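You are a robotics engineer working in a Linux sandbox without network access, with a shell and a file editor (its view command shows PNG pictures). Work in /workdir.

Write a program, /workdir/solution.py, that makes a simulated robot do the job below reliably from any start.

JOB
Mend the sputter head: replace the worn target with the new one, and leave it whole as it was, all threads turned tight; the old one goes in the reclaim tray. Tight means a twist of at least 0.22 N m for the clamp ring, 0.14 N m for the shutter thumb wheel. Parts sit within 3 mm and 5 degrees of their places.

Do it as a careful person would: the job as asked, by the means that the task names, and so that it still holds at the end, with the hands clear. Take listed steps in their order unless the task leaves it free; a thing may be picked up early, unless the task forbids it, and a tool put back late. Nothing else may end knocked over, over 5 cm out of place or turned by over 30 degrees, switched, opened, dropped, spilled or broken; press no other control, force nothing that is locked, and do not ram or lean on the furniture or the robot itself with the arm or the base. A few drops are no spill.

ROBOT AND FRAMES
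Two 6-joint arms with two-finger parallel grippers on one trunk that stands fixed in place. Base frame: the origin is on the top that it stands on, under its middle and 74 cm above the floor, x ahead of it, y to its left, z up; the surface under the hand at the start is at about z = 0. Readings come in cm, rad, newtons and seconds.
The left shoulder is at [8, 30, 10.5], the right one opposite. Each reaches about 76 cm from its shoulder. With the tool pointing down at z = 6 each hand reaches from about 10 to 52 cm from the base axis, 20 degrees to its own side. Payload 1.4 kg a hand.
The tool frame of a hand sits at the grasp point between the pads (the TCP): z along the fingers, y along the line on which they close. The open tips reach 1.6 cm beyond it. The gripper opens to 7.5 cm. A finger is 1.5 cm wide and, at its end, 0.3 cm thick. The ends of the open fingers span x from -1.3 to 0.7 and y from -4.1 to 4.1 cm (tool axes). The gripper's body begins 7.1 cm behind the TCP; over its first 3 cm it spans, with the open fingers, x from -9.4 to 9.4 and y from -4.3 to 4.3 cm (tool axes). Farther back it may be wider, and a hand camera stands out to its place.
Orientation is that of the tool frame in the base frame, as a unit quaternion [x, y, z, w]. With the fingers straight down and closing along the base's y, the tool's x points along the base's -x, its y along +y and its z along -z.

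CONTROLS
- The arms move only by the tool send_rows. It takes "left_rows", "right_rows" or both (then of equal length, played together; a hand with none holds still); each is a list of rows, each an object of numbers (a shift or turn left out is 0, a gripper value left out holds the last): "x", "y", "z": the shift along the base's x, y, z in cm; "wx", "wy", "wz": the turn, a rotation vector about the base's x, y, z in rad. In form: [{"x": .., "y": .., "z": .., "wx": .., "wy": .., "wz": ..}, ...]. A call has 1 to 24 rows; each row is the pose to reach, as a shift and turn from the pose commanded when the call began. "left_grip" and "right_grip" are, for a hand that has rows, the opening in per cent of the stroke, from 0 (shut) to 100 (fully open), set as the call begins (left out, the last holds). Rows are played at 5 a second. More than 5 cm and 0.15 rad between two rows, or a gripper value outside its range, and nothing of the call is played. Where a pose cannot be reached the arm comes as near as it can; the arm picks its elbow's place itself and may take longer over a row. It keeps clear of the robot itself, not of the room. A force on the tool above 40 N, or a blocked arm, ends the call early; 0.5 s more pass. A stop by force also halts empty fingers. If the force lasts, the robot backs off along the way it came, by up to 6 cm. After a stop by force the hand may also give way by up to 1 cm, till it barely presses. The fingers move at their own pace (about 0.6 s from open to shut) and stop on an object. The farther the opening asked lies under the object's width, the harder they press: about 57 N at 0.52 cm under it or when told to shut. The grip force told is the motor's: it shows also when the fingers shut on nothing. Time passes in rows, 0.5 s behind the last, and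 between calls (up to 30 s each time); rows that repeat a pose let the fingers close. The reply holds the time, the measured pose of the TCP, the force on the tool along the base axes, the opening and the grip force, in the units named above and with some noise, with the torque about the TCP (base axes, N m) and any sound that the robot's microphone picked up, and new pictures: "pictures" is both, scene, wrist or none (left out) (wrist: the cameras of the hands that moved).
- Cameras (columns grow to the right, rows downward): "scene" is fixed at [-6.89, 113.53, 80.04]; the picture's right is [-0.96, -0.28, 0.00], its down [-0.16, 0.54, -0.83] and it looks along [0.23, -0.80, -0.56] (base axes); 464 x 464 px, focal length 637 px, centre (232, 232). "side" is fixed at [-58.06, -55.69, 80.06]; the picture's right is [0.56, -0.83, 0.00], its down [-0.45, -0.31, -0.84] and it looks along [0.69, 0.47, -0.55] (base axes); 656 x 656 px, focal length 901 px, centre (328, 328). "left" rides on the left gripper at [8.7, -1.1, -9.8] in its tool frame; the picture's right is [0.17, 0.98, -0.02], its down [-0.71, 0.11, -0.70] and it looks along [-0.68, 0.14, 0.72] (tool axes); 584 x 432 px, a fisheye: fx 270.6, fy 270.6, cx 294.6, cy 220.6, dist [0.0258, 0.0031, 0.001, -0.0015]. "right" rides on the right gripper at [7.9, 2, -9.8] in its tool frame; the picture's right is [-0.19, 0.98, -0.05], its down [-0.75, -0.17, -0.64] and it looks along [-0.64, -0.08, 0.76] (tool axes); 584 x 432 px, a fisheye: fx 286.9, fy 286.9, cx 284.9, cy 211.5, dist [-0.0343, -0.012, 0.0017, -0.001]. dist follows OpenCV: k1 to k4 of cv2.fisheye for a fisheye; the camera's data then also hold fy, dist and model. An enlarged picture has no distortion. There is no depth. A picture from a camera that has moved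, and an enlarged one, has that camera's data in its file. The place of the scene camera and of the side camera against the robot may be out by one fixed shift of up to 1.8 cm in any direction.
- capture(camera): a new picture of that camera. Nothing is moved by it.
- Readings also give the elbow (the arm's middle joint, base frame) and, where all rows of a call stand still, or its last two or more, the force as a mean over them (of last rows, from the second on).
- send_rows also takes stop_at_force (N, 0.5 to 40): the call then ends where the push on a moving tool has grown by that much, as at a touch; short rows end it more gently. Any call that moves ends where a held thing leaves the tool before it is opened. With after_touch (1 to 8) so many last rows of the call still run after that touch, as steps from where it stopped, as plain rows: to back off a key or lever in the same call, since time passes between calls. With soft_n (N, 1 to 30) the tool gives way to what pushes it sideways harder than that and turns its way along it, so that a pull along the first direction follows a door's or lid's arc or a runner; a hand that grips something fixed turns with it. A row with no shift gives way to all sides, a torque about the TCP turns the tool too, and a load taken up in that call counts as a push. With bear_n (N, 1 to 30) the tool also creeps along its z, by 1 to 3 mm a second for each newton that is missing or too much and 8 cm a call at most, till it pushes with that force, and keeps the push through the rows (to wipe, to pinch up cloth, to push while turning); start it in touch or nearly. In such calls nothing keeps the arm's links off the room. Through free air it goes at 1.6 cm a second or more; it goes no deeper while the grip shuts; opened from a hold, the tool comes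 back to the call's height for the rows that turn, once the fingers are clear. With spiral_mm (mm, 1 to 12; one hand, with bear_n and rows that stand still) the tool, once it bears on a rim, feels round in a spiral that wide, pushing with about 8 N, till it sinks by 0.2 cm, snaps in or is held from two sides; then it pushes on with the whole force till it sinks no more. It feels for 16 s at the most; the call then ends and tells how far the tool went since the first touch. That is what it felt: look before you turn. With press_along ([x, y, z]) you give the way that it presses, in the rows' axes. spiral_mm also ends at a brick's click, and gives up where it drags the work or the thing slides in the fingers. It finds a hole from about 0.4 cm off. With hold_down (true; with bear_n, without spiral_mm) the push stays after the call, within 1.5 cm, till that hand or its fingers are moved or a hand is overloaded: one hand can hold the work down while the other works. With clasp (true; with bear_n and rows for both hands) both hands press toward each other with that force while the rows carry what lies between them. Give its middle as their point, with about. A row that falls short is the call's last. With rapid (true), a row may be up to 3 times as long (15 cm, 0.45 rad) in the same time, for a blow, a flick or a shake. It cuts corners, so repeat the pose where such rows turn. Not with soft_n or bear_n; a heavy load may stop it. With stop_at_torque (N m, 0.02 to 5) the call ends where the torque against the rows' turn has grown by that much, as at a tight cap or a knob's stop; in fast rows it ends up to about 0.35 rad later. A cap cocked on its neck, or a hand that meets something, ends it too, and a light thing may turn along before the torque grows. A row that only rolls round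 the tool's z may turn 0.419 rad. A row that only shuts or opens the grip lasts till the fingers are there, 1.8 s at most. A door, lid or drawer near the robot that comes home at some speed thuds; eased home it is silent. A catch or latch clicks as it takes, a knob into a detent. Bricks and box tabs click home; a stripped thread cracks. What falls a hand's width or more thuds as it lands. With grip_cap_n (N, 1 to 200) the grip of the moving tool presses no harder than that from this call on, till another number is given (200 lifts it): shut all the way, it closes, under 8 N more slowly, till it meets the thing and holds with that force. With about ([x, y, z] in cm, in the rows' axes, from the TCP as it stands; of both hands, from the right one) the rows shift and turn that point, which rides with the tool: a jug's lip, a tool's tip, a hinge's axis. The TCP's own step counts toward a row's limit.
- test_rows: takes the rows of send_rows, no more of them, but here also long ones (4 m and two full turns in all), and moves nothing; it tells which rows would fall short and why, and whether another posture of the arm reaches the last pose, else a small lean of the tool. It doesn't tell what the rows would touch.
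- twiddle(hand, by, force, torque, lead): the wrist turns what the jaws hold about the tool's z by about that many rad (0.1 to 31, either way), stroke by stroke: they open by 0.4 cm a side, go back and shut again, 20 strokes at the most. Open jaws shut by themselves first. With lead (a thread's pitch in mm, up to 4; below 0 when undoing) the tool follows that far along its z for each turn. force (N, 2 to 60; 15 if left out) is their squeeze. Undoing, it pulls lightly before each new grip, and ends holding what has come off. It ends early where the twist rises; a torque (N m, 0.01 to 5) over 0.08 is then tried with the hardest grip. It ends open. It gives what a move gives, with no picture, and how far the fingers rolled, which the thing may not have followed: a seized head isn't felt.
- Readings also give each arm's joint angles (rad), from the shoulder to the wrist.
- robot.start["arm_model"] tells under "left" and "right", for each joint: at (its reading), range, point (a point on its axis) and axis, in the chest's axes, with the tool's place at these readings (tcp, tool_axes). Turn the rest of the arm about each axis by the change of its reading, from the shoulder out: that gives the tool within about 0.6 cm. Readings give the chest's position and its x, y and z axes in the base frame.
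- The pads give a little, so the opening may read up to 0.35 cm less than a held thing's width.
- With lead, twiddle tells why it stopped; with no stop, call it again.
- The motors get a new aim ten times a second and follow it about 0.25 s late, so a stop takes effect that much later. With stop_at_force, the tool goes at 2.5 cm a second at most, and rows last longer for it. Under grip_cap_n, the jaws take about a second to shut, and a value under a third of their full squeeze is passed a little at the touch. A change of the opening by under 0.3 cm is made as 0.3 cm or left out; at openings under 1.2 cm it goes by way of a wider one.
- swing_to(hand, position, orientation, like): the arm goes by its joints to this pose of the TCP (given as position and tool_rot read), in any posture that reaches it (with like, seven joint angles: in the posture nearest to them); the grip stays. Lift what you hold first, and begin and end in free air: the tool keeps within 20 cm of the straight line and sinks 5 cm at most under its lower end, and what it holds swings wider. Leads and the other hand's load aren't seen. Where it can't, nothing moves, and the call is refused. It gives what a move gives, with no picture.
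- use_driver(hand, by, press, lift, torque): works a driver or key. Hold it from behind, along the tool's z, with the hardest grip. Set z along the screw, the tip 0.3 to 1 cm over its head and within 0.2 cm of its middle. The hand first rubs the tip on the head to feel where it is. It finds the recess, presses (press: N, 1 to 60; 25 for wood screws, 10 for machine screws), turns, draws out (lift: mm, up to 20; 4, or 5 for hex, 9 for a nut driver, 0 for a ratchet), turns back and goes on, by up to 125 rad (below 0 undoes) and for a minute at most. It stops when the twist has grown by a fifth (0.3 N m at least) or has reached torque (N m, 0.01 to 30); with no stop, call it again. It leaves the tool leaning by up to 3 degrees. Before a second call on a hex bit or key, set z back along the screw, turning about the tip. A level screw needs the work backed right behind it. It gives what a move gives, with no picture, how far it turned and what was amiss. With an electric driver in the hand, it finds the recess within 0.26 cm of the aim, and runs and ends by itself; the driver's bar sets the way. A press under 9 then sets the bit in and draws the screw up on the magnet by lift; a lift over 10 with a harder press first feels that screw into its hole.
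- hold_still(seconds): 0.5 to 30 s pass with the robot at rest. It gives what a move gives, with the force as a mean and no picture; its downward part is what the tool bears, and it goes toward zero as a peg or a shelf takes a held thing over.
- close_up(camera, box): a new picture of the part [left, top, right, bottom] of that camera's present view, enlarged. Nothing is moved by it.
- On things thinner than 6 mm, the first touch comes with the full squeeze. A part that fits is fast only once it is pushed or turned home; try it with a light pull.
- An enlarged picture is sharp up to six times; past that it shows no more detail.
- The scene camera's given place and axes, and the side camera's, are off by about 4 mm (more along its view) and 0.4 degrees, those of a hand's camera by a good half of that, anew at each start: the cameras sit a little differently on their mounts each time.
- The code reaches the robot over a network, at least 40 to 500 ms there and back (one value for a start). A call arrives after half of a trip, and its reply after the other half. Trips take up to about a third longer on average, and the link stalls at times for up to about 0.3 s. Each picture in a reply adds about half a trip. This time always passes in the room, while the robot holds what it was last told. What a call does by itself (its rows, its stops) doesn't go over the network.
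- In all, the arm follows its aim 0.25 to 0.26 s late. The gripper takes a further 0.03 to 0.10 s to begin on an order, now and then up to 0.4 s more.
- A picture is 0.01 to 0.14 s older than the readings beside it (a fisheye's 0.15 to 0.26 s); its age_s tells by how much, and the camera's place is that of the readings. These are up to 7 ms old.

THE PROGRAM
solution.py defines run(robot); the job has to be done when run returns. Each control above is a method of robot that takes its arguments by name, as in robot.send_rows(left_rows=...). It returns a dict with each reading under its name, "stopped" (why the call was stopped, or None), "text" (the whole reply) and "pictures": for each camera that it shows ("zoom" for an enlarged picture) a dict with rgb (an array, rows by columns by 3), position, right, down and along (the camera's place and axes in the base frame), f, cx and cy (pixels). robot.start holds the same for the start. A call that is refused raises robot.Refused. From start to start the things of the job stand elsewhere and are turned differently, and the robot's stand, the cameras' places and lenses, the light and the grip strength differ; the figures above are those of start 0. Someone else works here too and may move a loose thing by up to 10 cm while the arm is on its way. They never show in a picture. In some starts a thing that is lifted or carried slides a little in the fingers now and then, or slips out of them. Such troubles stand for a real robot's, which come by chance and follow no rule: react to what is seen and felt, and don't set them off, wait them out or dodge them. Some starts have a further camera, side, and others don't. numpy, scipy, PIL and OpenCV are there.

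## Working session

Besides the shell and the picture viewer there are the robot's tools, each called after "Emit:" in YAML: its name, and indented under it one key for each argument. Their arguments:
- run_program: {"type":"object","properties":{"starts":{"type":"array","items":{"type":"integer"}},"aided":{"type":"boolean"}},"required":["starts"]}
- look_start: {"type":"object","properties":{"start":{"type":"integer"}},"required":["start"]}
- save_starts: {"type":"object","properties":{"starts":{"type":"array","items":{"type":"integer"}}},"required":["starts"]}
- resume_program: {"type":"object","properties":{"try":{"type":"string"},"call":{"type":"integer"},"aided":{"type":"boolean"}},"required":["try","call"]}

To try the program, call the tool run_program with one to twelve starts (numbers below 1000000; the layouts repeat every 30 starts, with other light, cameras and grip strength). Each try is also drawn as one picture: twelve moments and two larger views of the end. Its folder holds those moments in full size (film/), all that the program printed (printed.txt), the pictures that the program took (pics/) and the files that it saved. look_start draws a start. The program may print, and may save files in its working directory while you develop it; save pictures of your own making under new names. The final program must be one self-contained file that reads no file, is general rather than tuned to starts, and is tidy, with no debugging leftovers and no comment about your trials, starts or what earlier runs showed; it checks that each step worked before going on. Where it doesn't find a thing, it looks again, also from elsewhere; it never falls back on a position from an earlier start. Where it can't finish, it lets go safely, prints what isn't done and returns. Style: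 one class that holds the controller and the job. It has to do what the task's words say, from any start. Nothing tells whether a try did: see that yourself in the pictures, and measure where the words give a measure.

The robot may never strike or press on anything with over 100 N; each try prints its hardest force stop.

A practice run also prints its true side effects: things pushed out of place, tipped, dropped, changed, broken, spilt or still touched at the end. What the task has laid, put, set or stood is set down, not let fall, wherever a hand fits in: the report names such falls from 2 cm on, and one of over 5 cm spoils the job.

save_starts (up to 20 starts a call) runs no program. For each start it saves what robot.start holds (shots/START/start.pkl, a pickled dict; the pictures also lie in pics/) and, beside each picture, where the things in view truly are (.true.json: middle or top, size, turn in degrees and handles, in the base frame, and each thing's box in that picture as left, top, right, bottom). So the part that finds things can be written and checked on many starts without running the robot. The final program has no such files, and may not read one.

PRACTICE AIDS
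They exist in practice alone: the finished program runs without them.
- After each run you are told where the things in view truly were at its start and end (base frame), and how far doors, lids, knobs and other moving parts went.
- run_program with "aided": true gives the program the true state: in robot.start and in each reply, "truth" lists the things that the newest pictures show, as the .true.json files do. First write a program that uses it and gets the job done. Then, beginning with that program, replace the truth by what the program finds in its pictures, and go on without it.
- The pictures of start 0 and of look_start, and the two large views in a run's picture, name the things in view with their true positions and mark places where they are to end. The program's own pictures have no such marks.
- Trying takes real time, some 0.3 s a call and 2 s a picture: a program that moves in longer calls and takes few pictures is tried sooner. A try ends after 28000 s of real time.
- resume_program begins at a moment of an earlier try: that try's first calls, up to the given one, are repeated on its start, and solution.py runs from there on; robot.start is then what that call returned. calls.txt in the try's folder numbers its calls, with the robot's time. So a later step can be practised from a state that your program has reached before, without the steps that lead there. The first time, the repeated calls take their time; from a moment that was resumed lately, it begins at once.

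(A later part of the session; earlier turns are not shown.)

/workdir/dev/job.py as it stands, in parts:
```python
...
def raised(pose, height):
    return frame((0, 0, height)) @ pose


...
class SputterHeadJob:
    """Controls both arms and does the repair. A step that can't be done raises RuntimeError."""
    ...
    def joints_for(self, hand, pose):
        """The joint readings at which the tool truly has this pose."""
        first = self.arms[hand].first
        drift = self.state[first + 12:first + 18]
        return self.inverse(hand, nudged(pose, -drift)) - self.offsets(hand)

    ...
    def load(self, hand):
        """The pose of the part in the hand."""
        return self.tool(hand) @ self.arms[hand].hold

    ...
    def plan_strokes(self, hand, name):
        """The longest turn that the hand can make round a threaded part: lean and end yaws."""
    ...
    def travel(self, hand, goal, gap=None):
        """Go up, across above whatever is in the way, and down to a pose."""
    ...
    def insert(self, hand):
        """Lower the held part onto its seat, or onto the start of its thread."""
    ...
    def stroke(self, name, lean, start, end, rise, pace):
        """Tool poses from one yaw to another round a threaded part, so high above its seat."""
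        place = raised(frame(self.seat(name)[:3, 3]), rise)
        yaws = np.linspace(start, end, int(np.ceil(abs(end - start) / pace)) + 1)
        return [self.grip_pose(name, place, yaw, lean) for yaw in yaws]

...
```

```bash
cd /workdir; grep -v "settle" runs/017_start2/log.txt | cut -c1-230 | head -90; sed -n 126,140p runs/017_start2/calls.log | cut -c1-250
```

```text
#18 t=34.4   fit head 0.635 d [-1.34 -1.14  0.38] [-3.5  3.   3.1]
#20 t=39.1   fit head 0.672 d [-0.1   0.14  0.21] [ 0.5  0.5 -0. ]
#22 t=45.8   fit head 0.627 d [-0.39  0.24 -0.01] [0.5 0.8 0.2]
#22 t=45.8 use left -> left
#22 t=45.8 CHECKPOINT step 0 take_off thumb wheel flange ([24.4, 10.7, 5.4], -78.0, 0, [-0.9, 11.7])
#22 t=45.8 plan_strokes left thumb wheel -> namespace(lean=0.2, low=np.float64(0.45907327860850233), high=np.float64(4.059073278608506)) ([25.7, 4.7, 10.9], -78.0, 0, [10.2, 11.6])
#22 t=45.8 plan_strokes right thumb wheel -> namespace(lean=0.3, low=np.float64(-3.4773885363538612), high=np.float64(-0.717388536353859)) ([25.7, 4.7, 10.9], -78.0, 0, [10.2, 11.6])
#22 t=45.8 use left -> left
#22 t=45.8 plan_strokes left thumb wheel -> namespace(lean=0.2, low=np.float64(0.45907327860850233), high=np.float64(4.059073278608506)) ([25.7, 4.7, 10.9], -78.0, 0, [10.2, 11.6])
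#22 t=45.8 plan_strokes left thumb wheel -> namespace(lean=0.2, low=np.float64(0.45907327860850233), high=np.float64(4.059073278608506)) ([25.7, 4.7, 10.9], -78.0, 0, [10.2, 11.6])
#24 t=49.9   fit head 0.615 d [-0.25 -0.09 -0.03] [ 0.1  0.1 -0.2]
#29 t=58.8 feel_top left thumb wheel ->  ([25.7, 4.7, 10.9], -78.0, 0, [10.2, 11.6])
#30 t=58.8   fit head 0.61 d [-0.07 -0.    0.  ] [ 0.1 -0.   0. ]
#35 t=66.7   fit head 0.541 d [-0.01 -0.04 -0.  ] [ 0.2 -0.2  0.3]
#37 t=71.8   stroke thumb wheel None [0.01, -0.06, -0.15] ([25.7, 4.7, 10.9], 129.0, 0, [10.2, 11.6]) ([24.4, 10.7, 5.4], -78.0, 0, [-0.9, 11.7])
#40 t=76.5   fit head 0.54 d [-0.03  0.01  0.03] [ 0.   0.2 -0.4]
#43 t=84.2   stroke thumb wheel None [-0.03, -0.04, -0.12] ([25.7, 4.7, 11.0], -25.0, 0, [10.3, 11.7]) ([24.4, 10.7, 5.4], -78.0, 0, [-0.9, 11.7])
#46 t=89.1   fit head 0.528 d [-0.06  0.   -0.01] [-0.1  0.3  0. ]
#49 t=97.1   stroke thumb wheel None [0.12, 0.2, -0.14] ([25.7, 4.7, 11.0], -178.0, 0, [10.3, 11.7]) ([24.4, 10.7, 5.4], -78.0, 0, [-0.9, 11.7])
#52 t=102.0   fit head 0.528 d [-0.05 -0.02 -0.01] [-0.1  0.2 -0.1]
#56 t=110.9   stroke thumb wheel None [0.19, 0.07, -0.08] ([25.7, 4.7, 11.1], 28.0, 0, [10.4, 11.8]) ([24.4, 10.7, 5.4], -78.0, 0, [-0.9, 11.7])
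#59 t=115.7   fit head 0.533 d [-0.04  0.    0.03] [-0.   0.2 -0. ]
#63 t=124.4   stroke thumb wheel None [-0.18, -0.16, -0.09] ([25.7, 4.7, 11.2], -128.0, 0, [10.5, 11.9]) ([24.4, 10.7, 5.4], -78.0, 0, [-0.9, 11.7])
#66 t=129.2   fit head 0.521 d [-0.    0.02 -0.02] [-0.1  0.2  0.1]
#74 t=141.8   fit wheel 0.592 d [ 0.06 -0.05  0.05] [-0.3  0.1  0.1]
#74 t=141.8 unscrew thumb wheel -> left ([25.7, 4.8, 13.9], 78.0, 0, [13.2, 14.6])
#77 t=150.2   fit wheel 0.556 d [ 0.03 -0.01  0.05] [-0.2 -0.   0.1]
#80 t=155.4 set_down left -> 
#80 t=155.4 CHECKPOINT step 1 take_off friction collar flange ([24.4, 10.7, 5.4], -78.0, 0, [-0.9, 11.7])
#80 t=155.4 plan_grip left friction collar -> 1.0 ([25.8, 4.7, 9.7], -75.0, 2, [9.2, 10.2])
#80 t=155.4 plan_grip right friction collar -> 0.99 ([25.8, 4.7, 9.7], -75.0, 2, [9.2, 10.2])
#80 t=155.4 use left -> left
#80 t=155.4 plan_grip left friction collar -> 1.0 ([25.8, 4.7, 9.7], -75.0, 2, [9.2, 10.2])
#82 t=159.7   fit head 0.593 d [ 0.02 -0.07  0.05] [ 0.1 -0.1  0.3]
#87 t=169.2   fit collar 0.609 d [-0.   -0.09 -0.03] [-2.  -0.3  0.9]
#87 t=169.2 pick friction collar -> left ([25.7, 4.8, 13.6], -76.0, 2, [13.1, 14.1])
#89 t=174.6   fit collar 0.527 d [ 0.04  0.11 -0.01] [-0.2  0.   0.2]
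#92 t=179.6 set_down left -> 
#92 t=179.6 CHECKPOINT step 2 take_off shutter flange ([24.4, 10.7, 5.4], -78.0, 0, [-0.9, 11.7])
#92 t=179.6 plan_grip left shutter -> 1.0 ([24.9, 8.5, 8.3], -78.0, 2, [7.3, 9.3])
#92 t=179.6 plan_grip right shutter -> 0.89 ([24.9, 8.5, 8.3], -78.0, 2, [7.3, 9.3])
#92 t=179.6 use left -> left
#92 t=179.6 plan_grip left shutter -> 1.0 ([24.9, 8.5, 8.3], -78.0, 2, [7.3, 9.3])
#94 t=184.3   fit head 0.625 d [-0.   -0.04  0.06] [ 0.1 -0.1  0. ]
#102 t=198.2   fit shutter 0.662 d [-0.03 -0.11 -0.03] [-1.2 -1.1  0.2]
#102 t=198.2 pick shutter -> left ([24.9, 8.5, 13.9], -78.0, 2, [12.9, 14.9])
#104 t=203.5   fit shutter 0.651 d [ 0.04  0.06 -0.02] [-0.1  0.1 -0.1]
#107 t=209.0 set_down left -> 
#107 t=209.0 CHECKPOINT step 3 take_off shield flange ([24.4, 10.7, 5.4], -78.0, 0, [-0.9, 11.7])
#107 t=209.0 plan_grip left shield -> 1.0 ([24.4, 10.7, 3.4], -78.0, 0, [0.5, 6.3])
#107 t=209.0 plan_grip right shield -> 0.74 ([24.4, 10.7, 3.4], -78.0, 0, [0.5, 6.3])
#107 t=209.0 use left -> left
#107 t=209.0 plan_grip left shield -> 1.0 ([24.4, 10.7, 3.4], -78.0, 0, [0.5, 6.3])
#109 t=211.7   fit head 0.582 d [ 0.04 -0.06 -0.01] [-0.3 -0.3 -0.1]
#118 t=229.2   fit shield 0.513 d [-0.04  0.04  0.04] [-0.2 -0.2 -0. ]
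#118 t=229.2 pick shield -> left ([24.3, 10.9, 13.2], -78.0, 0, [10.3, 16.0])
#121 t=236.6   fit shield 0.469 d [-0.02  0.03  0.04] [-0.6  0.4  0.2]
#124 t=244.7 set_down left -> 
#124 t=244.7 CHECKPOINT step 4 take_off clamp ring flange ([24.4, 10.7, 5.4], -78.0, 0, [-0.9, 11.7])
#124 t=244.7 plan_strokes left clamp ring -> namespace(lean=0.45, low=np.float64(0.5562461826947287), high=np.float64(3.6762461826947312)) None
#124 t=244.7 plan_strokes right clamp ring -> namespace(lean=0.1, low=np.float64(-2.5434515621528), high=np.float64(-0.2034515621527977)) None
#124 t=244.7 use left -> left
#124 t=244.7 plan_strokes left clamp ring -> namespace(lean=0.45, low=np.float64(0.5562461826947287), high=np.float64(3.6762461826947312)) None
#124 t=244.7 plan_strokes left clamp ring -> namespace(lean=0.45, low=np.float64(0.5562461826947287), high=np.float64(3.6762461826947312)) None
#127 t=252.6   fit head 0.675 d [-0.2   0.12  0.  ] [-0.2  0.3 -0.2]
#133 t=265.6   fit head 0.099 d [-0.07 -0.13  0.11] [ 0.3 -0.1 -0.1]
#133 t=265.6   fit head 0.139 d [-2.37 -0.45 -0.04] [ 0.4 -0.  -6.1]
#134 t=269.8   stroke clamp ring None [-0.37, 0.17, -0.01] ([22.5, 15.9, 7.6], 125.0, 1, [6.5, 8.7]) ([22.5, 15.8, 8.6], 106.0, 1, [2.1, 15.1])
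#137 t=272.0   fit head 0.087 d [-0.47  0.48 -0.09] [-0.7 -0.1  0. ]
#137 t=272.0   fit head 0.131 d [-0.68  0.82 -0.14] [ 0.3 -0.1  9.2]
#139 t=278.8 RECOVER clamp ring the fingers missed the clamp ring
#139 t=278.8 CHECKPOINT recover clamp ring
#146 t=282.8 HEAD MOVED
#146 t=282.8 SEARCH clamp ring thought [22.4  15.4   3.23] true ([22.4, 15.5, 5.1], 125.0, 7, [3.7, 6.5]) flange ([22.4, 15.4, 6.0], 106.0, 7, [-1.2, 13.3])
#146 t=282.8 plan_strokes left clamp ring -> namespace(lean=0.1, low=np.float64(0.6741938834002978), high=np.float64(3.0141938834003)) ([22.4, 15.5, 5.1], 125.0, 7, [3.7, 6.5])
#146 t=282.8 plan_strokes right clamp ring -> namespace(lean=0.45, low=np.float64(-3.11744343976706), high=np.float64(-0.4774434397670575)) ([22.4, 15.5, 5.1], 125.0, 7, [3.7, 6.5])
#146 t=282.8 use left -> left
#146 t=282.8 plan_strokes left clamp ring -> namespace(lean=0.1, low=np.float64(0.6741938834002978), high=np.float64(3.0141938834003)) ([22.4, 15.5, 5.1], 125.0, 7, [3.7, 6.5])
#146 t=282.8 plan_strokes left clamp ring -> namespace(lean=0.1, low=np.float64(0.6741938834002978), high=np.float64(3.0141938834003)) ([22.4, 15.5, 5.1], 125.0, 7, [3.7, 6.5])
#149 t=293.7   fit head 0.235 d [ 0.15 -0.15 -0.09] [ 0.5  0.4 -1. ]
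#149 t=293.7   fit head 0.24 d [ 0.17 -0.18 -0.1 ] [0.4 0.1 3.9]
#149 t=293.7 RECOVER clamp ring the head isn't where it was
#149 t=293.7 CHECKPOINT recover clamp ring
#156 t=299.5 SEARCH clamp ring thought [22.4  15.4   3.23] true ([22.4, 15.5, 5.1], 125.0, 7, [3.7, 6.5]) flange ([22.4, 15.4, 6.0], 106.0, 7, [-1.2, 13.3])
#156 t=299.5 plan_strokes left clamp ring -> namespace(lean=0.1, low=np.float64(0.6741938834002978), high=np.float64(3.0141938834003)) ([22.4, 15.5, 5.1], 125.0, 7, [3.7, 6.5])
#156 t=299.5 plan_strokes right clamp ring -> namespace(lean=0.45, low=np.float64(-3.11744343976706), high=np.float64(-0.4774434397670575)) ([22.4, 15.5, 5.1], 125.0, 7, [3.7, 6.5])
#156 t=299.5 use left -> left
#156 t=299.5 plan_strokes left clamp ring -> namespace(lean=0.1, low=np.float64(0.6741938834002978), high=np.float64(3.0141938834003)) ([22.4, 15.5, 5.1], 125.0, 7, [3.7, 6.5])
#156 t=299.5 plan_strokes left clamp ring -> namespace(lean=0.1, low=np.float64(0.6741938834002978), high=np.float64(3.0141938834003)) ([22.4, 15.5, 5.1], 125.0, 7, [3.7, 6.5])
#158 t=303.6   fit head 0.233 d [ 0.14 -0.18 -0.09] [ 0.6  0.4 -1.1]
#126 t=252.6 send_rows {'left_grip': 75.94, 'left_rows': 11} p=[24.09, 15.97, 15.11] F=[-1.2, 1.1, -0.7] T=[0.01, 0.01, 0.01] gap=5.74/0.0 q6=-1.593 ['left hand out of reach, approached as far as the arm can: row 4 (row 4: joint 4 at its end (1 is at
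#127 t=252.6 close_up {'camera': 'left', 'box': [272, 24, 435, 236]}
#128 t=258.1 send_rows {'left_rows': 19} p=[24.68, 11.13, 7.77] F=[-0.7, 1.0, 0.0] T=[0.05, 0.02, 0.03] gap=5.74/0.1 q6=-1.929 
#129 t=259.9 send_rows {'left_rows': 5} p=[24.7, 11.08, 5.87] F=[0.1, 1.5, 0.6] T=[0.08, 0.02, 0.0] gap=5.74/0.0 q6=-1.93 
#130 t=260.9 send_rows {'left_rows': 1} p=[24.78, 11.12, 5.71] F=[-0.4, -0.2, 1.8] T=[0.02, 0.06, 0.02] gap=5.74/0.0 q6=-1.927 
#131 t=263.0 send_rows {'grip_cap_n': 200, 'left_grip': 0.0, 'left_rows': 5} p=[24.63, 11.19, 5.61] F=[1.7, -0.6, 1.5] T=[0.31, 0.31, -0.08] gap=4.64/52.2 q6=-1.918 
#132 t=265.6 send_rows {'left_rows': 9} p=[23.65, 16.74, 9.19] F=[3.9, -0.7, -21.3] T=[-0.04, 0.06, -0.01] gap=4.64/52.6 q6=-1.258 
#133 t=265.6 close_up {'camera': 'left', 'box': [254, 82, 432, 311]}
#134 t=269.8 send_rows {'rapid': True, 'left_rows': 11} p=[21.72, 15.08, 8.95] F=[-1.6, 1.8, -22.4] T=[-0.37, 0.17, -0.01] gap=4.64/52.1 q6=1.756 
#135 t=271.0 send_rows {'rapid': True, 'left_grip': 76.32, 'left_rows': 15} p=[21.43, 18.3, 14.06] F=[-0.1, -0.3, -0.7] T=[-0.01, -0.03, -0.03] gap=5.74/0.0 q6=1.881 ['left hand out of reach, approached as far as the arm can: row 2 (row 2: joint 4 at
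#136 t=272.0 send_rows {'rapid': True, 'left_grip': 76.32, 'left_rows': 1} p=[21.71, 18.09, 14.28] F=[1.0, -3.4, 2.1] T=[0.0, 0.04, 0.1] gap=5.74/0.0 q6=1.613 
#137 t=272.0 close_up {'camera': 'left', 'box': [67, 6, 329, 85]}
#138 t=275.0 send_rows {'left_rows': 24} p=[22.29, 17.24, 12.62] F=[-1.1, 0.2, -1.9] T=[-0.01, -0.03, -0.03] gap=5.74/0.0 q6=2.049 ['left hand out of reach, approached as far as the arm can: row 5 (row 5: joint 4, 6 at its end (1 is at the shoulder);
#139 t=278.8 send_rows {'grip_cap_n': 30, 'left_grip': 0.0, 'left_rows': 5} p=[22.26, 17.21, 12.66] F=[-1.2, 0.0, -0.7] T=[-0.01, 0.01, -0.03] gap=0.0/7.2 q6=2.056 
#140 t=279.8 send_rows {'left_rows': 12} p=[22.21, 17.35, 12.71] F=[-0.4, -0.2, -0.9] T=[-0.02, -0.02, -0.01] gap=0.0/6.9 q6=2.056 ['left hand out of reach, approached as far as the arm can: row 1 (row 1: joint 4, 6 at its end (1 is at the shoulder);
```

View /workdir/runs/017_start2/film.png

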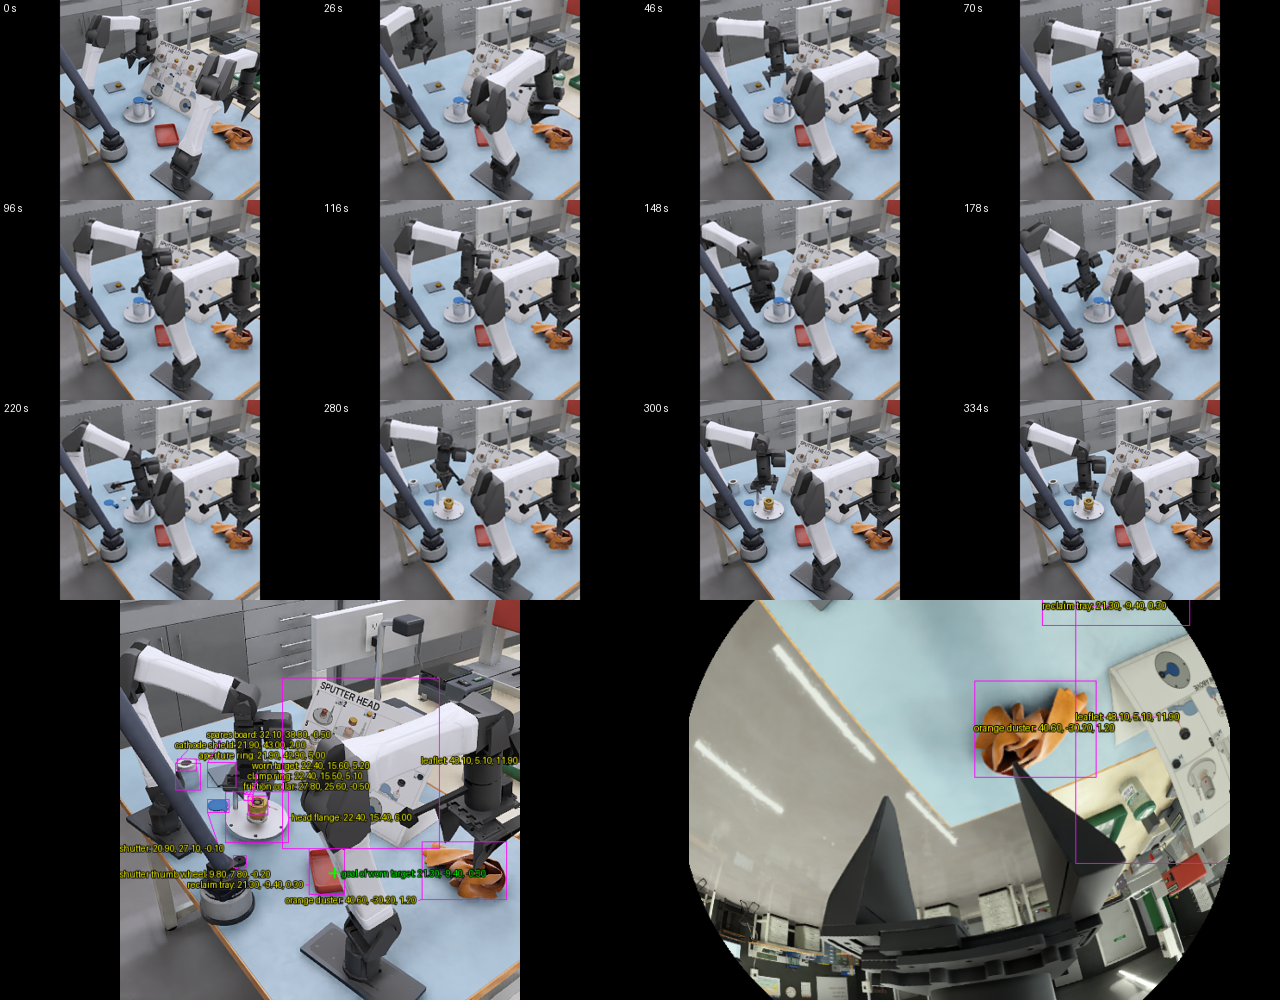

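```bash
cd /workdir && sed -n 122,127p runs/017_start2/calls.log | cut -c1-900; grep -h "out of reach" runs/017_start0/calls.log | cut -c1-700; grep -h "out of reach" runs/017_start2/calls.log | cut -c1-900 | tail -4
```

```text
#122 t=240.3 send_rows {'left_rows': 11} p=[22.26, 42.88, 4.61] F=[1.5, 1.3, 6.8] T=[0.08, 0.19, 0.0] gap=5.62/30.5 q6=0.047 
#123 t=241.7 send_rows {'left_grip': 90.07, 'left_rows': 3} p=[22.06, 42.96, 7.95] F=[-0.2, -0.5, -0.6] T=[0.03, -0.03, 0.0] gap=6.73/0.1 q6=0.042 
#124 t=244.7 send_rows {'left_rows': 11} p=[21.98, 42.98, 15.15] F=[-0.1, -2.6, -1.8] T=[0.04, -0.01, 0.06] gap=6.73/0.0 q6=0.04 
#125 t=251.0 send_rows {'left_grip': 75.94, 'left_rows': 24} p=[23.56, 19.68, 15.27] F=[-3.3, 1.3, -3.3] T=[0.11, -0.06, 0.08] gap=5.74/0.0 q6=-1.356 
#126 t=252.6 send_rows {'left_grip': 75.94, 'left_rows': 11} p=[24.09, 15.97, 15.11] F=[-1.2, 1.1, -0.7] T=[0.01, 0.01, 0.01] gap=5.74/0.0 q6=-1.593 ['left hand out of reach, approached as far as the arm can: row 4 (row 4: joint 4 at its end (1 is at the shoulder); short by 0.5 cm and 0.052 rad)']
#127 t=252.6 close_up {'camera': 'left', 'box': [272, 24, 435, 236]}
#126 t=252.6 send_rows {'left_grip': 75.94, 'left_rows': 11} p=[24.09, 15.97, 15.11] F=[-1.2, 1.1, -0.7] T=[0.01, 0.01, 0.01] gap=5.74/0.0 q6=-1.593 ['left hand out of reach, approached as far as the arm can: row 4 (row 4: joint 4 at its end (1 is at the shoulder); short by 0.5 cm and 0.052 rad)']
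#135 t=271.0 send_rows {'rapid': True, 'left_grip': 76.32, 'left_rows': 15} p=[21.43, 18.3, 14.06] F=[-0.1, -0.3, -0.7] T=[-0.01, -0.03, -0.03] gap=5.74/0.0 q6=1.881 ['left hand out of reach, approached as far as the arm can: row 2 (row 2: joint 4 at its end (1 is at the shoulder); short by 2.0 cm and 0.122 rad)']
#138 t=275.0 send_rows {'left_rows': 24} p=[22.29, 17.24, 12.62] F=[-1.1, 0.2, -1.9] T=[-0.01, -0.03, -0.03] gap=5.74/0.0 q6=2.049 ['left hand out of reach, approached as far as the arm can: row 5 (row 5: joint 4, 6 at its end (1 is at the shoulder); short by 0.7 cm and 0.14 rad)']
#140 t=279.8 send_rows {'left_rows': 12} p=[22.21, 17.35, 12.71] F=[-0.4, -0.2, -0.9] T=[-0.02, -0.02, -0.01] gap=0.0/6.9 q6=2.056 ['left hand out of reach, approached as far as the arm can: row 1 (row 1: joint 4, 6 at its end (1 is at the shoulder); short by 2.3 cm and 0.122 rad)']
```

```bash
cd /workdir && grep -v "plan_\|use left" runs/017_start0/log.txt | grep -A400 "step 4" | grep -v "fit head 0.[4-7]" | grep -v "settle [01] .*\]$"| cut -c1-200 | sed 's/ t=[0-9.]*//' 
```

```text
#121 CHECKPOINT step 4 take_off clamp ring flange ([26.0, 16.2, 6.0], -52.0, 0, [0.0, 12.0])
#127   settle 2 [-0.04 -0.01  0.04] [-0.1  0.  -0. ]
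#132   stroke clamp ring None [0.36, 0.47, -0.11] ([26.0, 16.2, 5.1], 139.0, 0, [4.1, 6.1]) ([26.0, 16.2, 6.0], -52.0, 0, [0.0, 12.0])
#138   stroke clamp ring None [0.33, 0.42, -0.1] ([26.0, 16.2, 5.2], -30.0, 0, [4.2, 6.2]) ([26.0, 16.2, 6.0], -52.0, 0, [0.0, 12.0])
#144   stroke clamp ring None [0.09, 0.17, -0.08] ([26.0, 16.2, 5.3], 161.0, 0, [4.3, 6.3]) ([26.0, 16.2, 6.0], -52.0, 0, [0.0, 12.0])
#150   stroke clamp ring None [-0.08, 0.02, -0.07] ([26.0, 16.3, 5.4], -6.0, 0, [4.3, 6.4]) ([26.0, 16.2, 6.0], -52.0, 0, [0.0, 12.0])
#161   fit ring 0.612 d [-0.23  0.07 -0.  ] [ 0.2  0.5 -0.6]
#161 unscrew clamp ring -> left ([25.7, 16.5, 7.9], -173.0, 1, [6.9, 9.0])
#163   fit ring 0.607 d [ 0.05 -0.04 -0.03] [-0.  -0.2 -0.2]
#164   settle 1 [-0.01  0.05  0.7 ] [ 0.  -0.1 -0.3] load-seat [-17.91  -4.91  -3.68] ([8.4, 12.1, 1.0], 81.0, 1, [0.0, 2.0])
#166 set_down left -> 
#166 CHECKPOINT step 5 discard worn target flange ([26.0, 16.2, 6.0], -52.0, 0, [0.0, 12.0])
#171   settle 2 [ 0.01  0.02 -0.12] [-0.1  0.1  0. ]
#174   fit target 0.628 d [ 0.08 -0.01 -0.21] [ 0.2  0.2 -0. ]
#174 pick worn target -> left ([25.8, 16.4, 6.4], -53.0, 1, [5.8, 7.1])
#179 tray [-0.09  0.78  0.33]
#182   fit target 0.682 d [ 0.02 -0.02 -0.02] [-0.1 -0.1 -0. ]
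#183   settle 1 [0.1  0.04 0.51] [-0.2 -0.  -0.1] load-seat [ -4.2  -28.47  -3.92] ([21.5, -11.9, 1.0], -81.0, 1, [0.4, 1.7])
#185 set_down left -> 
#186   fit target 0.705 d [0.03 0.02 0.08] [-0.3  0.1 -0. ]
#186 CHECKPOINT step 6 put_on new target flange ([26.0, 16.2, 6.0], -52.0, 0, [0.0, 12.0])
#189   fit target 0.539 d [-0.77  1.37  0.22] [0.7 0.6 0. ]
#192   settle 2 [ 0.   -0.02 -0.09] [-0.2 -0.   0.1]
#195   fit target 0.568 d [ 0.09  0.06 -0.07] [ 0.1 -0.2  0. ]
#195 pick new target -> left ([26.8, 46.9, 2.6], -43.0, 1, [2.0, 3.3])
#197   fit target 0.471 d [-0.02 -0.01 -0.01] [-0.1  0.1  0.1]
#200   settle 3 [-0.12  0.03 -0.14] [ 0.1  0.2 -0.3] load-seat [-0.13  0.03  0.91] ([25.8, 16.4, 6.0], -123.0, 0, [5.4, 6.7])
#202   settle 1 [-0.04 -0.06  0.23] [ 0.1 -0.1 -0.5] load-seat [-0.04 -0.06  0.98] ([25.9, 16.2, 6.2], -123.0, 0, [5.6, 6.8])
#207   settle 5 [0.02 0.06 0.  ] [-0.1  0.2 -0. ] load-seat [0.01 0.06 0.56] ([26.0, 16.4, 5.7], -122.0, 0, [5.1, 6.4])
#208 insert left -> 
#212   fit target 0.577 d [0.01 0.03 0.  ] [0.3 0.4 0. ]
#212 check_seat new target 0.004 ([26.0, 16.3, 5.1], -122.0, 0, [4.5, 5.8]) ([26.0, 16.2, 6.0], -52.0, 0, [0.0, 12.0])
#212 CHECKPOINT step 7 put_on clamp ring flange ([26.0, 16.2, 6.0], -52.0, 0, [0.0, 12.0])
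#214   fit ring 0.617 d [ 0.14  0.2  -0.09] [-0.4  0.3  0. ]
#219   fit ring 0.617 d [-0.02 -0.01 -0.03] [ 0.1  0.  -0. ]
#219 pick clamp ring -> left ([8.4, 12.4, 2.3], 81.0, 1, [1.3, 3.4])
#221   fit ring 0.586 d [ 0.09  0.02 -0.  ] [-0.1  0.   0.1]
#222   settle 1 [-0.07 -0.02  0.04] [-0. -0. -0.] load-seat [-0.07 -0.02  2.41] ([25.9, 16.2, 7.4], 103.0, 0, [6.4, 8.4])
#224   settle 1 [-0.03 -0.04 -0.05] [0.2 0.  0.1] load-seat [-0.03 -0.04  2.02] ([25.9, 16.2, 6.9], 103.0, 0, [5.9, 7.9])
#229   settle 5 [0.03 0.04 0.01] [-0.   0.1  0.2] load-seat [0.03 0.04 1.87] ([26.0, 16.3, 6.8], 103.0, 0, [5.8, 7.8])
#231   settle 1 [ 0.05 -0.01  0.62] [-0.3 -0.3  0.3] load-seat [ 0.06 -0.02  0.32] ([26.0, 16.2, 5.3], 103.0, 0, [4.4, 6.3])
#231 insert left -> 
#235   fit ring 0.525 d [-0.04  0.    0.17] [0.1 0.3 0. ]
#235 check_seat clamp ring 0.166 ([26.0, 16.2, 5.3], 103.0, 0, [4.4, 6.3]) ([26.0, 16.2, 6.0], -52.0, 0, [0.0, 12.0])
#240   settle 2 [ 0.03 -0.   -0.  ] [ 0.3 -0.4  0. ]
#243   stroke clamp ring None [0.09, 0.2, 0.08] ([26.0, 16.2, 5.3], -88.0, 0, [4.3, 6.3]) ([26.0, 16.2, 6.0], -52.0, 0, [0.0, 12.0])
#250   stroke clamp ring None [0.08, 0.04, 0.04] ([26.0, 16.2, 5.2], 80.0, 0, [4.2, 6.2]) ([26.0, 16.2, 6.0], -52.0, 0, [0.0, 12.0])
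#255   stroke clamp ring STOP [0.27, 0.0, -0.08] ([26.0, 16.2, 5.2], 25.0, 0, [4.2, 6.2]) ([26.0, 16.2, 6.0], -52.0, 0, [0.0, 12.0])
#278 twist clamp ring False 19 steps ([26.0, 16.2, 5.2], 25.0, 0, [4.2, 6.2]) ([26.0, 16.2, 5.2], -9.0, 0, [4.2, 6.2]) ([26.0, 16.2, 6.0], -52.0, 0, [0.0, 12.0]) ([24.7, 32.9, 0.8], 0.0, 0, [0
#278   stroke clamp ring None [0.04, 0.03, -0.09] ([26.0, 16.2, 5.2], -9.0, 0, [4.2, 6.2]) ([26.0, 16.2, 6.0], -52.0, 0, [0.0, 12.0])
#282   stroke clamp ring STOP [0.27, 0.13, -0.09] ([26.0, 16.2, 5.1], -48.0, 0, [4.2, 6.1]) ([26.0, 16.2, 6.0], -52.0, 0, [0.0, 12.0])
#305 twist clamp ring False 19 steps ([26.0, 16.2, 5.1], -48.0, 0, [4.2, 6.1]) ([26.0, 16.2, 5.1], -80.0, 0, [4.1, 6.1]) ([26.0, 16.2, 6.0], -52.0, 0, [0.0, 12.0]) ([24.7, 32.9, 0.8], 0.0, 0, 
#305   stroke clamp ring None [-0.05, -0.09, 0.1] ([26.0, 16.2, 5.1], -80.0, 0, [4.1, 6.1]) ([26.0, 16.2, 6.0], -52.0, 0, [0.0, 12.0])
#310   stroke clamp ring None [0.18, 0.23, 0.01] ([26.0, 16.2, 5.1], 88.0, 0, [4.1, 6.1]) ([26.0, 16.2, 6.0], -52.0, 0, [0.0, 12.0])
#317   stroke clamp ring None [-0.1, -0.06, 0.32] ([25.9, 16.3, 5.1], 72.0, 0, [4.1, 6.0]) ([25.9, 16.3, 6.0], -54.0, 0, [0.0, 12.0])
#322   stroke clamp ring STOP [0.15, 0.34, -0.25] ([25.9, 16.3, 5.1], 72.0, 0, [4.1, 6.0]) ([25.9, 16.3, 6.0], -54.0, 0, [0.0, 12.0])
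#328 twist clamp ring True 3 steps ([25.9, 16.3, 5.1], 72.0, 0, [4.1, 6.0]) ([25.9, 16.3, 5.1], 71.0, 0, [4.1, 6.0]) ([25.9, 16.3, 6.0], -55.0, 0, [0.0, 12.0]) ([24.7, 32.9, 0.8], 0.0, 0, [0.0
#332   fit ring 0.607 d [-0.03 -0.07  0.03] [-0.4  0.2  0. ]
#332 check_seat clamp ring 0.03 ([25.9, 16.3, 5.1], 71.0, 0, [4.1, 6.0]) ([25.9, 16.3, 6.0], -55.0, 0, [0.0, 12.0])
#332 tighten clamp ring ->  ([25.9, 16.3, 5.1], 71.0, 0, [4.1, 6.0])
#332 CHECKPOINT step 8 put_on shield flange ([25.9, 16.3, 6.0], -55.0, 0, [0.0, 12.0])
#335   fit shield 0.596 d [0.06 0.18 0.52] [-0.2  0.3 -0. ]
#337   settle 2 [-0.07  0.07 -0.17] [ 0.1  0.3 -0.1]
#340   settle 3 [-0.04  0.09 -0.12] [ 0.1  0.1 -0. ]
#343   fit shield 0.516 d [ 0.03  0.   -0.01] [ 0.  -0.1 -0.1]
#343 pick shield -> left ([19.9, 2.0, 3.9], -76.0, 1, [1.1, 6.7])
#344 RECOVER shield stopped in row 5 (left hand): the held thing left the tool; the commanded pose is now the measured one
#344 CHECKPOINT recover shield
#351 SEARCH shield thought [19.99  2.37  7.55] true ([20.2, 2.0, 2.7], -75.0, 0, [0.0, 5.5]) flange ([25.9, 16.3, 6.0], -55.0, 0, [0.0, 12.0])
#353   fit shield 0.575 d [ 0.25 -0.31  0.05] [ 0.5  1.2 -0. ]
#356   settle 2 [ 0.04 -0.06 -0.01] [-0.3  0.  -0.2]
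#359   fit shield 0.508 d [ 0.02 -0.01  0.  ] [0.3 0.4 0.2]
#359 pick shield -> left ([20.2, 2.3, 3.8], -75.0, 1, [1.0, 6.6])
#361   fit shield 0.454 d [ 0.03 -0.01 -0.09] [0.  0.2 0.1]
#362   settle 1 [-0.06  0.04  0.12] [ 0.   0.2 -0. ] load-seat [-0.08  0.04  5.47] ([25.8, 16.3, 9.6], -44.0, 2, [6.8, 12.4])
#364   settle 1 [-0.02 -0.01  0.02] [ 0.1 -0.2  0.2] load-seat [0.   0.   5.07] ([25.9, 16.3, 9.2], -44.0, 2, [6.4, 12.1])
#369   settle 5 [ 0.08 -0.01  0.03] [ 0.1 -0.   0.1] load-seat [0.08 0.   4.88] ([26.0, 16.3, 9.0], -44.0, 2, [6.2, 11.9])
#371   settle 1 [-0.14 -0.05  0.  ] [-0.2 -0.2 -0. ] load-seat [-0.12 -0.07  1.98] ([25.8, 16.3, 6.1], -44.0, 2, [3.3, 9.0])
#372   settle 1 [-0.02 -0.11  0.12] [-0.2 -0.2 -0.3] load-seat [-0.01 -0.13  0.1 ] ([25.9, 16.3, 4.3], -44.0, 2, [1.4, 7.1])
#372 insert left -> 
#376   fit shield 0.438 d [-0.12  0.05  0.05] [ 0.2  1.2 -0. ]
#376 check_seat shield 0.047 ([25.9, 16.3, 4.2], -44.0, 0, [1.4, 6.9]) ([25.9, 16.3, 6.0], -55.0, 0, [0.0, 12.0])
#376 CHECKPOINT step 9 put_on shutter flange ([25.9, 16.3, 6.0], -55.0, 0, [0.0, 12.0])
#378   fit shutter 0.052 d [0.89 1.   0.21] [ 0.5  0.7 -5.6]
#378 RECOVER shutter the shutter isn't where it was
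#378 CHECKPOINT recover shutter
#385 SEARCH shutter thought [27.93 33.98 -0.23] true ([21.9, 37.4, 0.8], -2.0, 0, [0.0, 1.5]) flange ([25.9, 16.3, 6.0], -55.0, 0, [0.0, 12.0])
#387   fit shutter 0.568 d [-0.55  0.32 -0.15] [0.8 1.1 1.2]
#391   settle 3 [-0.07 -0.   -0.11] [-0.2  0.2  0.3]
#394   fit shutter 0.546 d [0.04 0.03 0.03] [-0.1 -0.   0.2]
#394 pick shutter -> left ([21.7, 37.3, 2.1], -2.0, 0, [1.4, 2.9])
#396   fit shutter 0.615 d [ 0.01 -0.03  0.02] [-0.  -0.1  0. ]
#397   settle 1 [ 0.01  0.02 -0.12] [0.2 0.2 0.1] load-seat [0.01 0.03 4.35] ([27.2, 14.5, 13.3], -55.0, 0, [12.5, 14.1])
#398   settle 0 [0.   0.   0.07] [ 0.2 -0.  -0. ] load-seat [0.   0.01 4.24] ([27.2, 14.5, 13.3], -55.0, 0, [12.5, 14.1])
#401   settle 3 [-0.01 -0.03 -0.03] [-0.  -0.  -0.1] load-seat [-0.01 -0.03  3.94] ([27.2, 14.5, 12.9], -55.0, 1, [12.1, 13.8])
#403   settle 1 [-0.06  0.    0.1 ] [-0.   0.   0.1] load-seat [-0.06  0.    1.12] ([27.1, 14.4, 9.8], -53.0, 4, [8.7, 11.0])
#404   settle 1 [-0.03 -0.01  0.95] [-0.4 -0.3 -0.4] load-seat [-0.02 -0.02  0.66] ([27.1, 14.5, 9.4], -54.0, 4, [8.3, 10.6])
#405   WIGGLE [0.07 0.07 0.15] ([27.2, 14.5, 9.0], -55.0, 1, [8.1, 9.9])
#405 insert left -> 
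#409   fit shutter 0.694 d [ 0.03 -0.02 -0.13] [-1.1 -1.4  0.1]
#409 check_seat shutter -0.127 ([27.2, 14.5, 8.8], -55.0, 2, [7.8, 9.7]) ([25.9, 16.3, 6.0], -55.0, 0, [0.0, 12.0])
#409 CHECKPOINT step 10 put_on friction collar flange ([25.9, 16.3, 6.0], -55.0, 0, [0.0, 12.0])
#411   fit collar 0.76 d [-0.2  -0.04  0.25] [ 0.4  0.2 -0. ]
#416   fit collar 0.501 d [-0.    0.05 -0.03] [ 0.1  0.2 -0.1]
#416 pick friction collar -> left ([33.9, 28.8, 1.7], -20.0, 1, [1.3, 2.2])
#418   fit collar 0.611 d [ 0.05 -0.07 -0.02] [ 0. -0. -0.]
#420   settle 2 [ 0.02 -0.   -0.15] [ 0.  -0.1  0.1] load-seat [0.03 0.   2.85] ([29.4, 11.5, 13.0], -58.0, 0, [12.6, 13.4])
#422   settle 1 [ 0.03 -0.05 -0.01] [-0.  -0.1  0. ] load-seat [ 0.04 -0.05  2.69] ([29.3, 11.4, 12.8], -58.0, 0, [12.4, 13.3])
#426   settle 4 [-0.01  0.01  0.02] [ 0.1  0.1 -0.2] load-seat [-0.01  0.02  2.52] ([29.3, 11.5, 12.7], -58.0, 0, [12.2, 13.1])
#428   settle 1 [ 0.02 -0.05  0.2 ] [-0.2 -0.2 -0.1] load-seat [ 0.02 -0.06 -0.1 ] ([29.3, 11.5, 10.1], -58.0, 0, [9.6, 10.5])
#428 insert left -> 
#432   fit collar 0.707 d [ 0.02  0.01 -0.05] [-1.9 -1.2  0. ]
#432 check_seat friction collar -0.052 ([29.3, 11.5, 10.1], -58.0, 2, [9.6, 10.6]) ([25.9, 16.3, 6.0], -55.0, 0, [0.0, 12.0])
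#432 CHECKPOINT step 11 put_on thumb wheel flange ([25.9, 16.3, 6.0], -55.0, 0, [0.0, 12.0])
#434   fit wheel 0.647 d [ 0.32 -0.    0.45] [-0.   0.1 -0. ]
#437   settle 2 [ 0.03  0.01 -0.09] [ 0.   0.2 -0.1]
#440   fit wheel 0.669 d [ 0.05 -0.01 -0.01] [-0.1 -0.1 -0. ]
#440 pick thumb wheel -> left ([14.4, 8.1, 2.0], -33.0, 0, [1.3, 2.6])
#442   fit wheel 0.636 d [0.03 0.03 0.  ] [ 0.1  0.1 -0. ]
#444   settle 2 [ 0.02  0.03 -0.11] [0.1 0.2 0. ] load-seat [0.01 0.04 2.02] ([29.4, 11.5, 13.2], -4.0, 0, [12.5, 13.9])
#446   settle 1 [ 0.05  0.14 -0.06] [0.2 0.1 0.3] load-seat [0.05 0.14 1.77] ([29.4, 11.6, 13.0], -4.0, 0, [12.3, 13.6])
#448   settle 2 [-0.    0.03 -0.02] [-0.  -0.1 -0.1] load-seat [0.   0.02 1.6 ] ([29.3, 11.5, 12.8], -4.0, 0, [12.1, 13.5])
#450   settle 1 [-0.07 -0.01  0.58] [-0.5 -0.8 -0.2] load-seat [-0.05 -0.03  0.28] ([29.3, 11.5, 11.5], -4.0, 0, [10.8, 12.1])
#450 insert left -> 
#454   fit wheel 0.646 d [-0.02  0.02  0.2 ] [ 0.1  0.2 -0. ]
#454 check_seat thumb wheel 0.201 ([29.3, 11.5, 11.5], -4.0, 0, [10.8, 12.1]) ([25.9, 16.3, 6.0], -55.0, 0, [0.0, 12.0])
#459   settle 2 [ 0.   -0.02 -0.03] [ 0.1  0.2 -0.4]
#462   stroke thumb wheel None [-0.02, 0.02, 0.08] ([29.3, 11.5, 11.4], 150.0, 0, [10.8, 12.1]) ([25.9, 16.3, 6.0], -55.0, 0, [0.0, 12.0])
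#468   stroke thumb wheel STOP [0.18, 0.14, -0.06] ([29.3, 11.5, 11.4], 147.0, 0, [10.8, 12.1]) ([25.9, 16.3, 6.0], -55.0, 0, [0.0, 12.0])
#490 twist thumb wheel False 19 steps ([29.3, 11.5, 11.4], 146.0, 0, [10.7, 12.1]) ([29.3, 11.5, 11.4], 110.0, 0, [10.7, 12.1]) ([25.9, 16.3, 6.0], -55.0, 0, [0.0, 12.0]) ([27.2, 14.5, 8.8], -
#490   stroke thumb wheel None [-0.27, 0.01, 0.06] ([29.3, 11.5, 11.4], 110.0, 0, [10.7, 12.1]) ([25.9, 16.3, 6.0], -55.0, 0, [0.0, 12.0])
#495   stroke thumb wheel None [-0.01, 0.16, -0.01] ([29.3, 11.5, 11.4], -96.0, 0, [10.7, 12.0]) ([25.9, 16.3, 6.0], -55.0, 0, [0.0, 12.0])
#501   stroke thumb wheel None [-0.06, 0.03, 0.07] ([29.3, 11.5, 11.3], 57.0, 0, [10.6, 12.0]) ([25.9, 16.3, 6.0], -55.0, 0, [0.0, 12.0])
#507   stroke thumb wheel None [0.11, 0.11, 0.06] ([29.3, 11.5, 11.2], -150.0, 0, [10.6, 11.9]) ([25.9, 16.3, 6.0], -55.0, 0, [0.0, 12.0])
#513   stroke thumb wheel STOP [0.25, 0.23, -0.06] ([29.3, 11.5, 11.2], -160.0, 0, [10.6, 11.9]) ([25.9, 16.3, 6.0], -55.0, 0, [0.0, 12.0])
#535 twist thumb wheel False 19 steps ([29.3, 11.5, 11.2], -160.0, 0, [10.6, 11.9]) ([29.3, 11.5, 11.2], 168.0, 0, [10.6, 11.9]) ([25.9, 16.3, 6.0], -55.0, 0, [0.0, 12.0]) ([27.2, 14.5, 8.8], 
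#535   stroke thumb wheel None [0.01, -0.12, 0.09] ([29.3, 11.5, 11.2], 168.0, 0, [10.6, 11.9]) ([25.9, 16.3, 6.0], -55.0, 0, [0.0, 12.0])
#541   stroke thumb wheel STOP [0.1, 0.09, -0.23] ([29.3, 11.5, 11.2], -7.0, 0, [10.5, 11.9]) ([25.9, 16.3, 6.0], -55.0, 0, [0.0, 12.0])
#552 twist thumb wheel True 7 steps ([29.3, 11.5, 11.2], -8.0, 0, [10.5, 11.9]) ([29.3, 11.5, 11.2], -16.0, 0, [10.5, 11.9]) ([25.9, 16.3, 6.0], -55.0, 0, [0.0, 12.0]) ([27.2, 14.5, 8.8], -55.
#556   fit wheel 0.718 d [ 0.04 -0.01 -0.05] [-0.4  0.  -0. ]
#556 check_seat thumb wheel -0.046 ([29.3, 11.5, 11.2], -16.0, 0, [10.5, 11.8]) ([25.9, 16.3, 6.0], -55.0, 0, [0.0, 12.0])
#556 tighten thumb wheel ->  ([29.3, 11.5, 11.2], -16.0, 0, [10.5, 11.8])
```

```bash
cd /workdir && sed -n 116,122p runs/017_start2/calls.log | cut -c1-420; python3 - <<'E'
import sys,pickle;sys.path.insert(0,'dev')
from wrap import *
d=pickle.load(open('runs/017_start2/ck124.pkl','rb'))
j=SputterHeadJob.__new__(SputterHeadJob);j.__dict__.update(d)
print([(q['at'],q['range']) for q in d['_start']['arm_model']['left']['joints']] if 'joints' in d['_start']['arm_model']['left'] else d['_start']['arm_model']['left'])
h='left';n='clamp ring';P=j.plan_strokes(h,n)
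def play(hand,poses,gap=None,**o):
    for p in poses: print(p[:3,3],j.joints_for(hand,p))
j.play=play
g=j.stroke(n,P.lean,P.low,P.low,0,1)[0]
j.travel(h,raised(g,3),5.7)
E
```

```text
#116 t=228.2 send_rows {'left_rows': 24} p=[23.66, 11.01, 15.23] F=[-1.2, 0.4, -2.3] T=[-0.05, -0.02, -0.01] gap=5.62/30.4 q6=-0.175 ['heard: pop']
#117 t=229.2 send_rows {'left_rows': 1} p=[23.7, 10.95, 15.76] F=[-3.7, 3.2, -5.3] T=[-0.09, -0.04, 0.0] gap=5.62/30.3 q6=-0.175 
#118 t=229.2 close_up {'camera': 'left', 'box': [236, 96, 385, 265]}
#119 t=235.6 send_rows {'left_rows': 24} p=[22.22, 43.02, 10.76] F=[2.0, 1.6, 2.1] T=[-0.06, 0.04, -0.03] gap=5.62/30.8 q6=0.04 
#120 t=236.6 send_rows {'left_rows': 1} p=[22.18, 42.96, 9.47] F=[0.5, 0.9, -0.2] T=[-0.04, 0.02, -0.03] gap=5.62/30.1 q6=0.042 
#121 t=236.6 close_up {'camera': 'left', 'box': [233, 95, 383, 265]}
#122 t=240.3 send_rows {'left_rows': 11} p=[22.26, 42.88, 4.61] F=[1.5, 1.3, 6.8] T=[0.08, 0.19, 0.0] gap=5.62/30.5 q6=0.047 
{'at': [0.00803, 0.45064, 0.00017, 1.33745, 1.38021, 1.5694, 0.00855], 'range': [[-2.58309, 3.01942], [-1.53589, 2.05949], [0.0, 0.0], [0.03491, 3.05433], [-1.53589, 1.53589], [0.03491, 3.10669], [-2.05949, 2.05949]], 'point': [[6.0, 30.0, -4.09], [8.0, 29.98, 0.0], [8.0, 29.98, 0.0], [19.5, 29.89, 23.77], [44.71, 29.68, 24.35], [48.46, 29.66, 16.85], [44.42, 29.68, 13.42]], 'axis': [[0.0, 0.0, -1.0], [0.0081, 1.0, 0.0], [0.0, 0.0, 0.0], [0.0081, 1.0, 0.0], [0.0081, 1.0, 0.0], [0.9996, -0.0081, -0.0266], [0.0266, 0.0011, 0.9996]], 'slides': [False, False, False, False, False, False, False], 'tcp': [39.68, 29.67, 0.44], 'tool_axes': [[-0.9996, -0.0005, 0.0266], [-0.0006, 1.0, -0.0011], [-0.0266, -0.0011, -0.9996]]}
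[21.55 43.98 11.74] [ 0.76 -0.26  0.5  -0.42 -0.08  0.04]
[21.55 43.98 11.74] [ 0.76 -0.26  0.5  -0.42 -0.08  0.04]
[21.81 41.81 11.74] [ 0.66 -0.29  0.52 -0.39 -0.11 -0.08]
[22.08 39.64 11.74] [ 0.56 -0.31  0.53 -0.37 -0.14 -0.2 ]
[22.37 37.48 11.74] [ 0.44 -0.33  0.54 -0.34 -0.17 -0.32]
[23.15 35.46 11.74] [ 0.32 -0.32  0.53 -0.32 -0.2  -0.44]
[23.7  33.27 11.74] [ 0.2  -0.31  0.53 -0.3  -0.23 -0.57]
[23.97 31.   11.74] [ 0.08 -0.3   0.52 -0.28 -0.26 -0.69]
[23.96 28.74 11.74] [-0.04 -0.3   0.52 -0.26 -0.29 -0.82]
[23.68 26.61 11.74] [-0.15 -0.29  0.52 -0.24 -0.31 -0.95]
[23.95 24.44 11.74] [-0.25 -0.26  0.49 -0.22 -0.34 -1.09]
[24.21 22.27 11.74] [-0.34 -0.22  0.46 -0.21 -0.37 -1.22]
[24.48 20.1  11.74] [-0.42 -0.17  0.42 -0.19 -0.4  -1.36]
[24.75 17.93 11.74] [-0.48 -0.12  0.38 -0.17 -0.42 -1.5 ]
[25.01 15.75 11.74] [-0.54 -0.06  0.33 -0.15 -0.45 -1.64]
[25.28 13.58 11.74] [-0.59  0.    0.27 -0.12 -0.47 -1.78]
[25.55 11.41 11.74] [-0.62  0.07  0.2  -0.1  -0.5  -1.92]
[25.55 11.41 10.63] [-0.62  0.07  0.25 -0.14 -0.5  -1.92]
[25.55 11.41  9.52] [-0.62  0.08  0.28 -0.18 -0.5  -1.92]
[25.55 11.41  8.4 ] [-0.62  0.08  0.32 -0.23 -0.5  -1.92]
```

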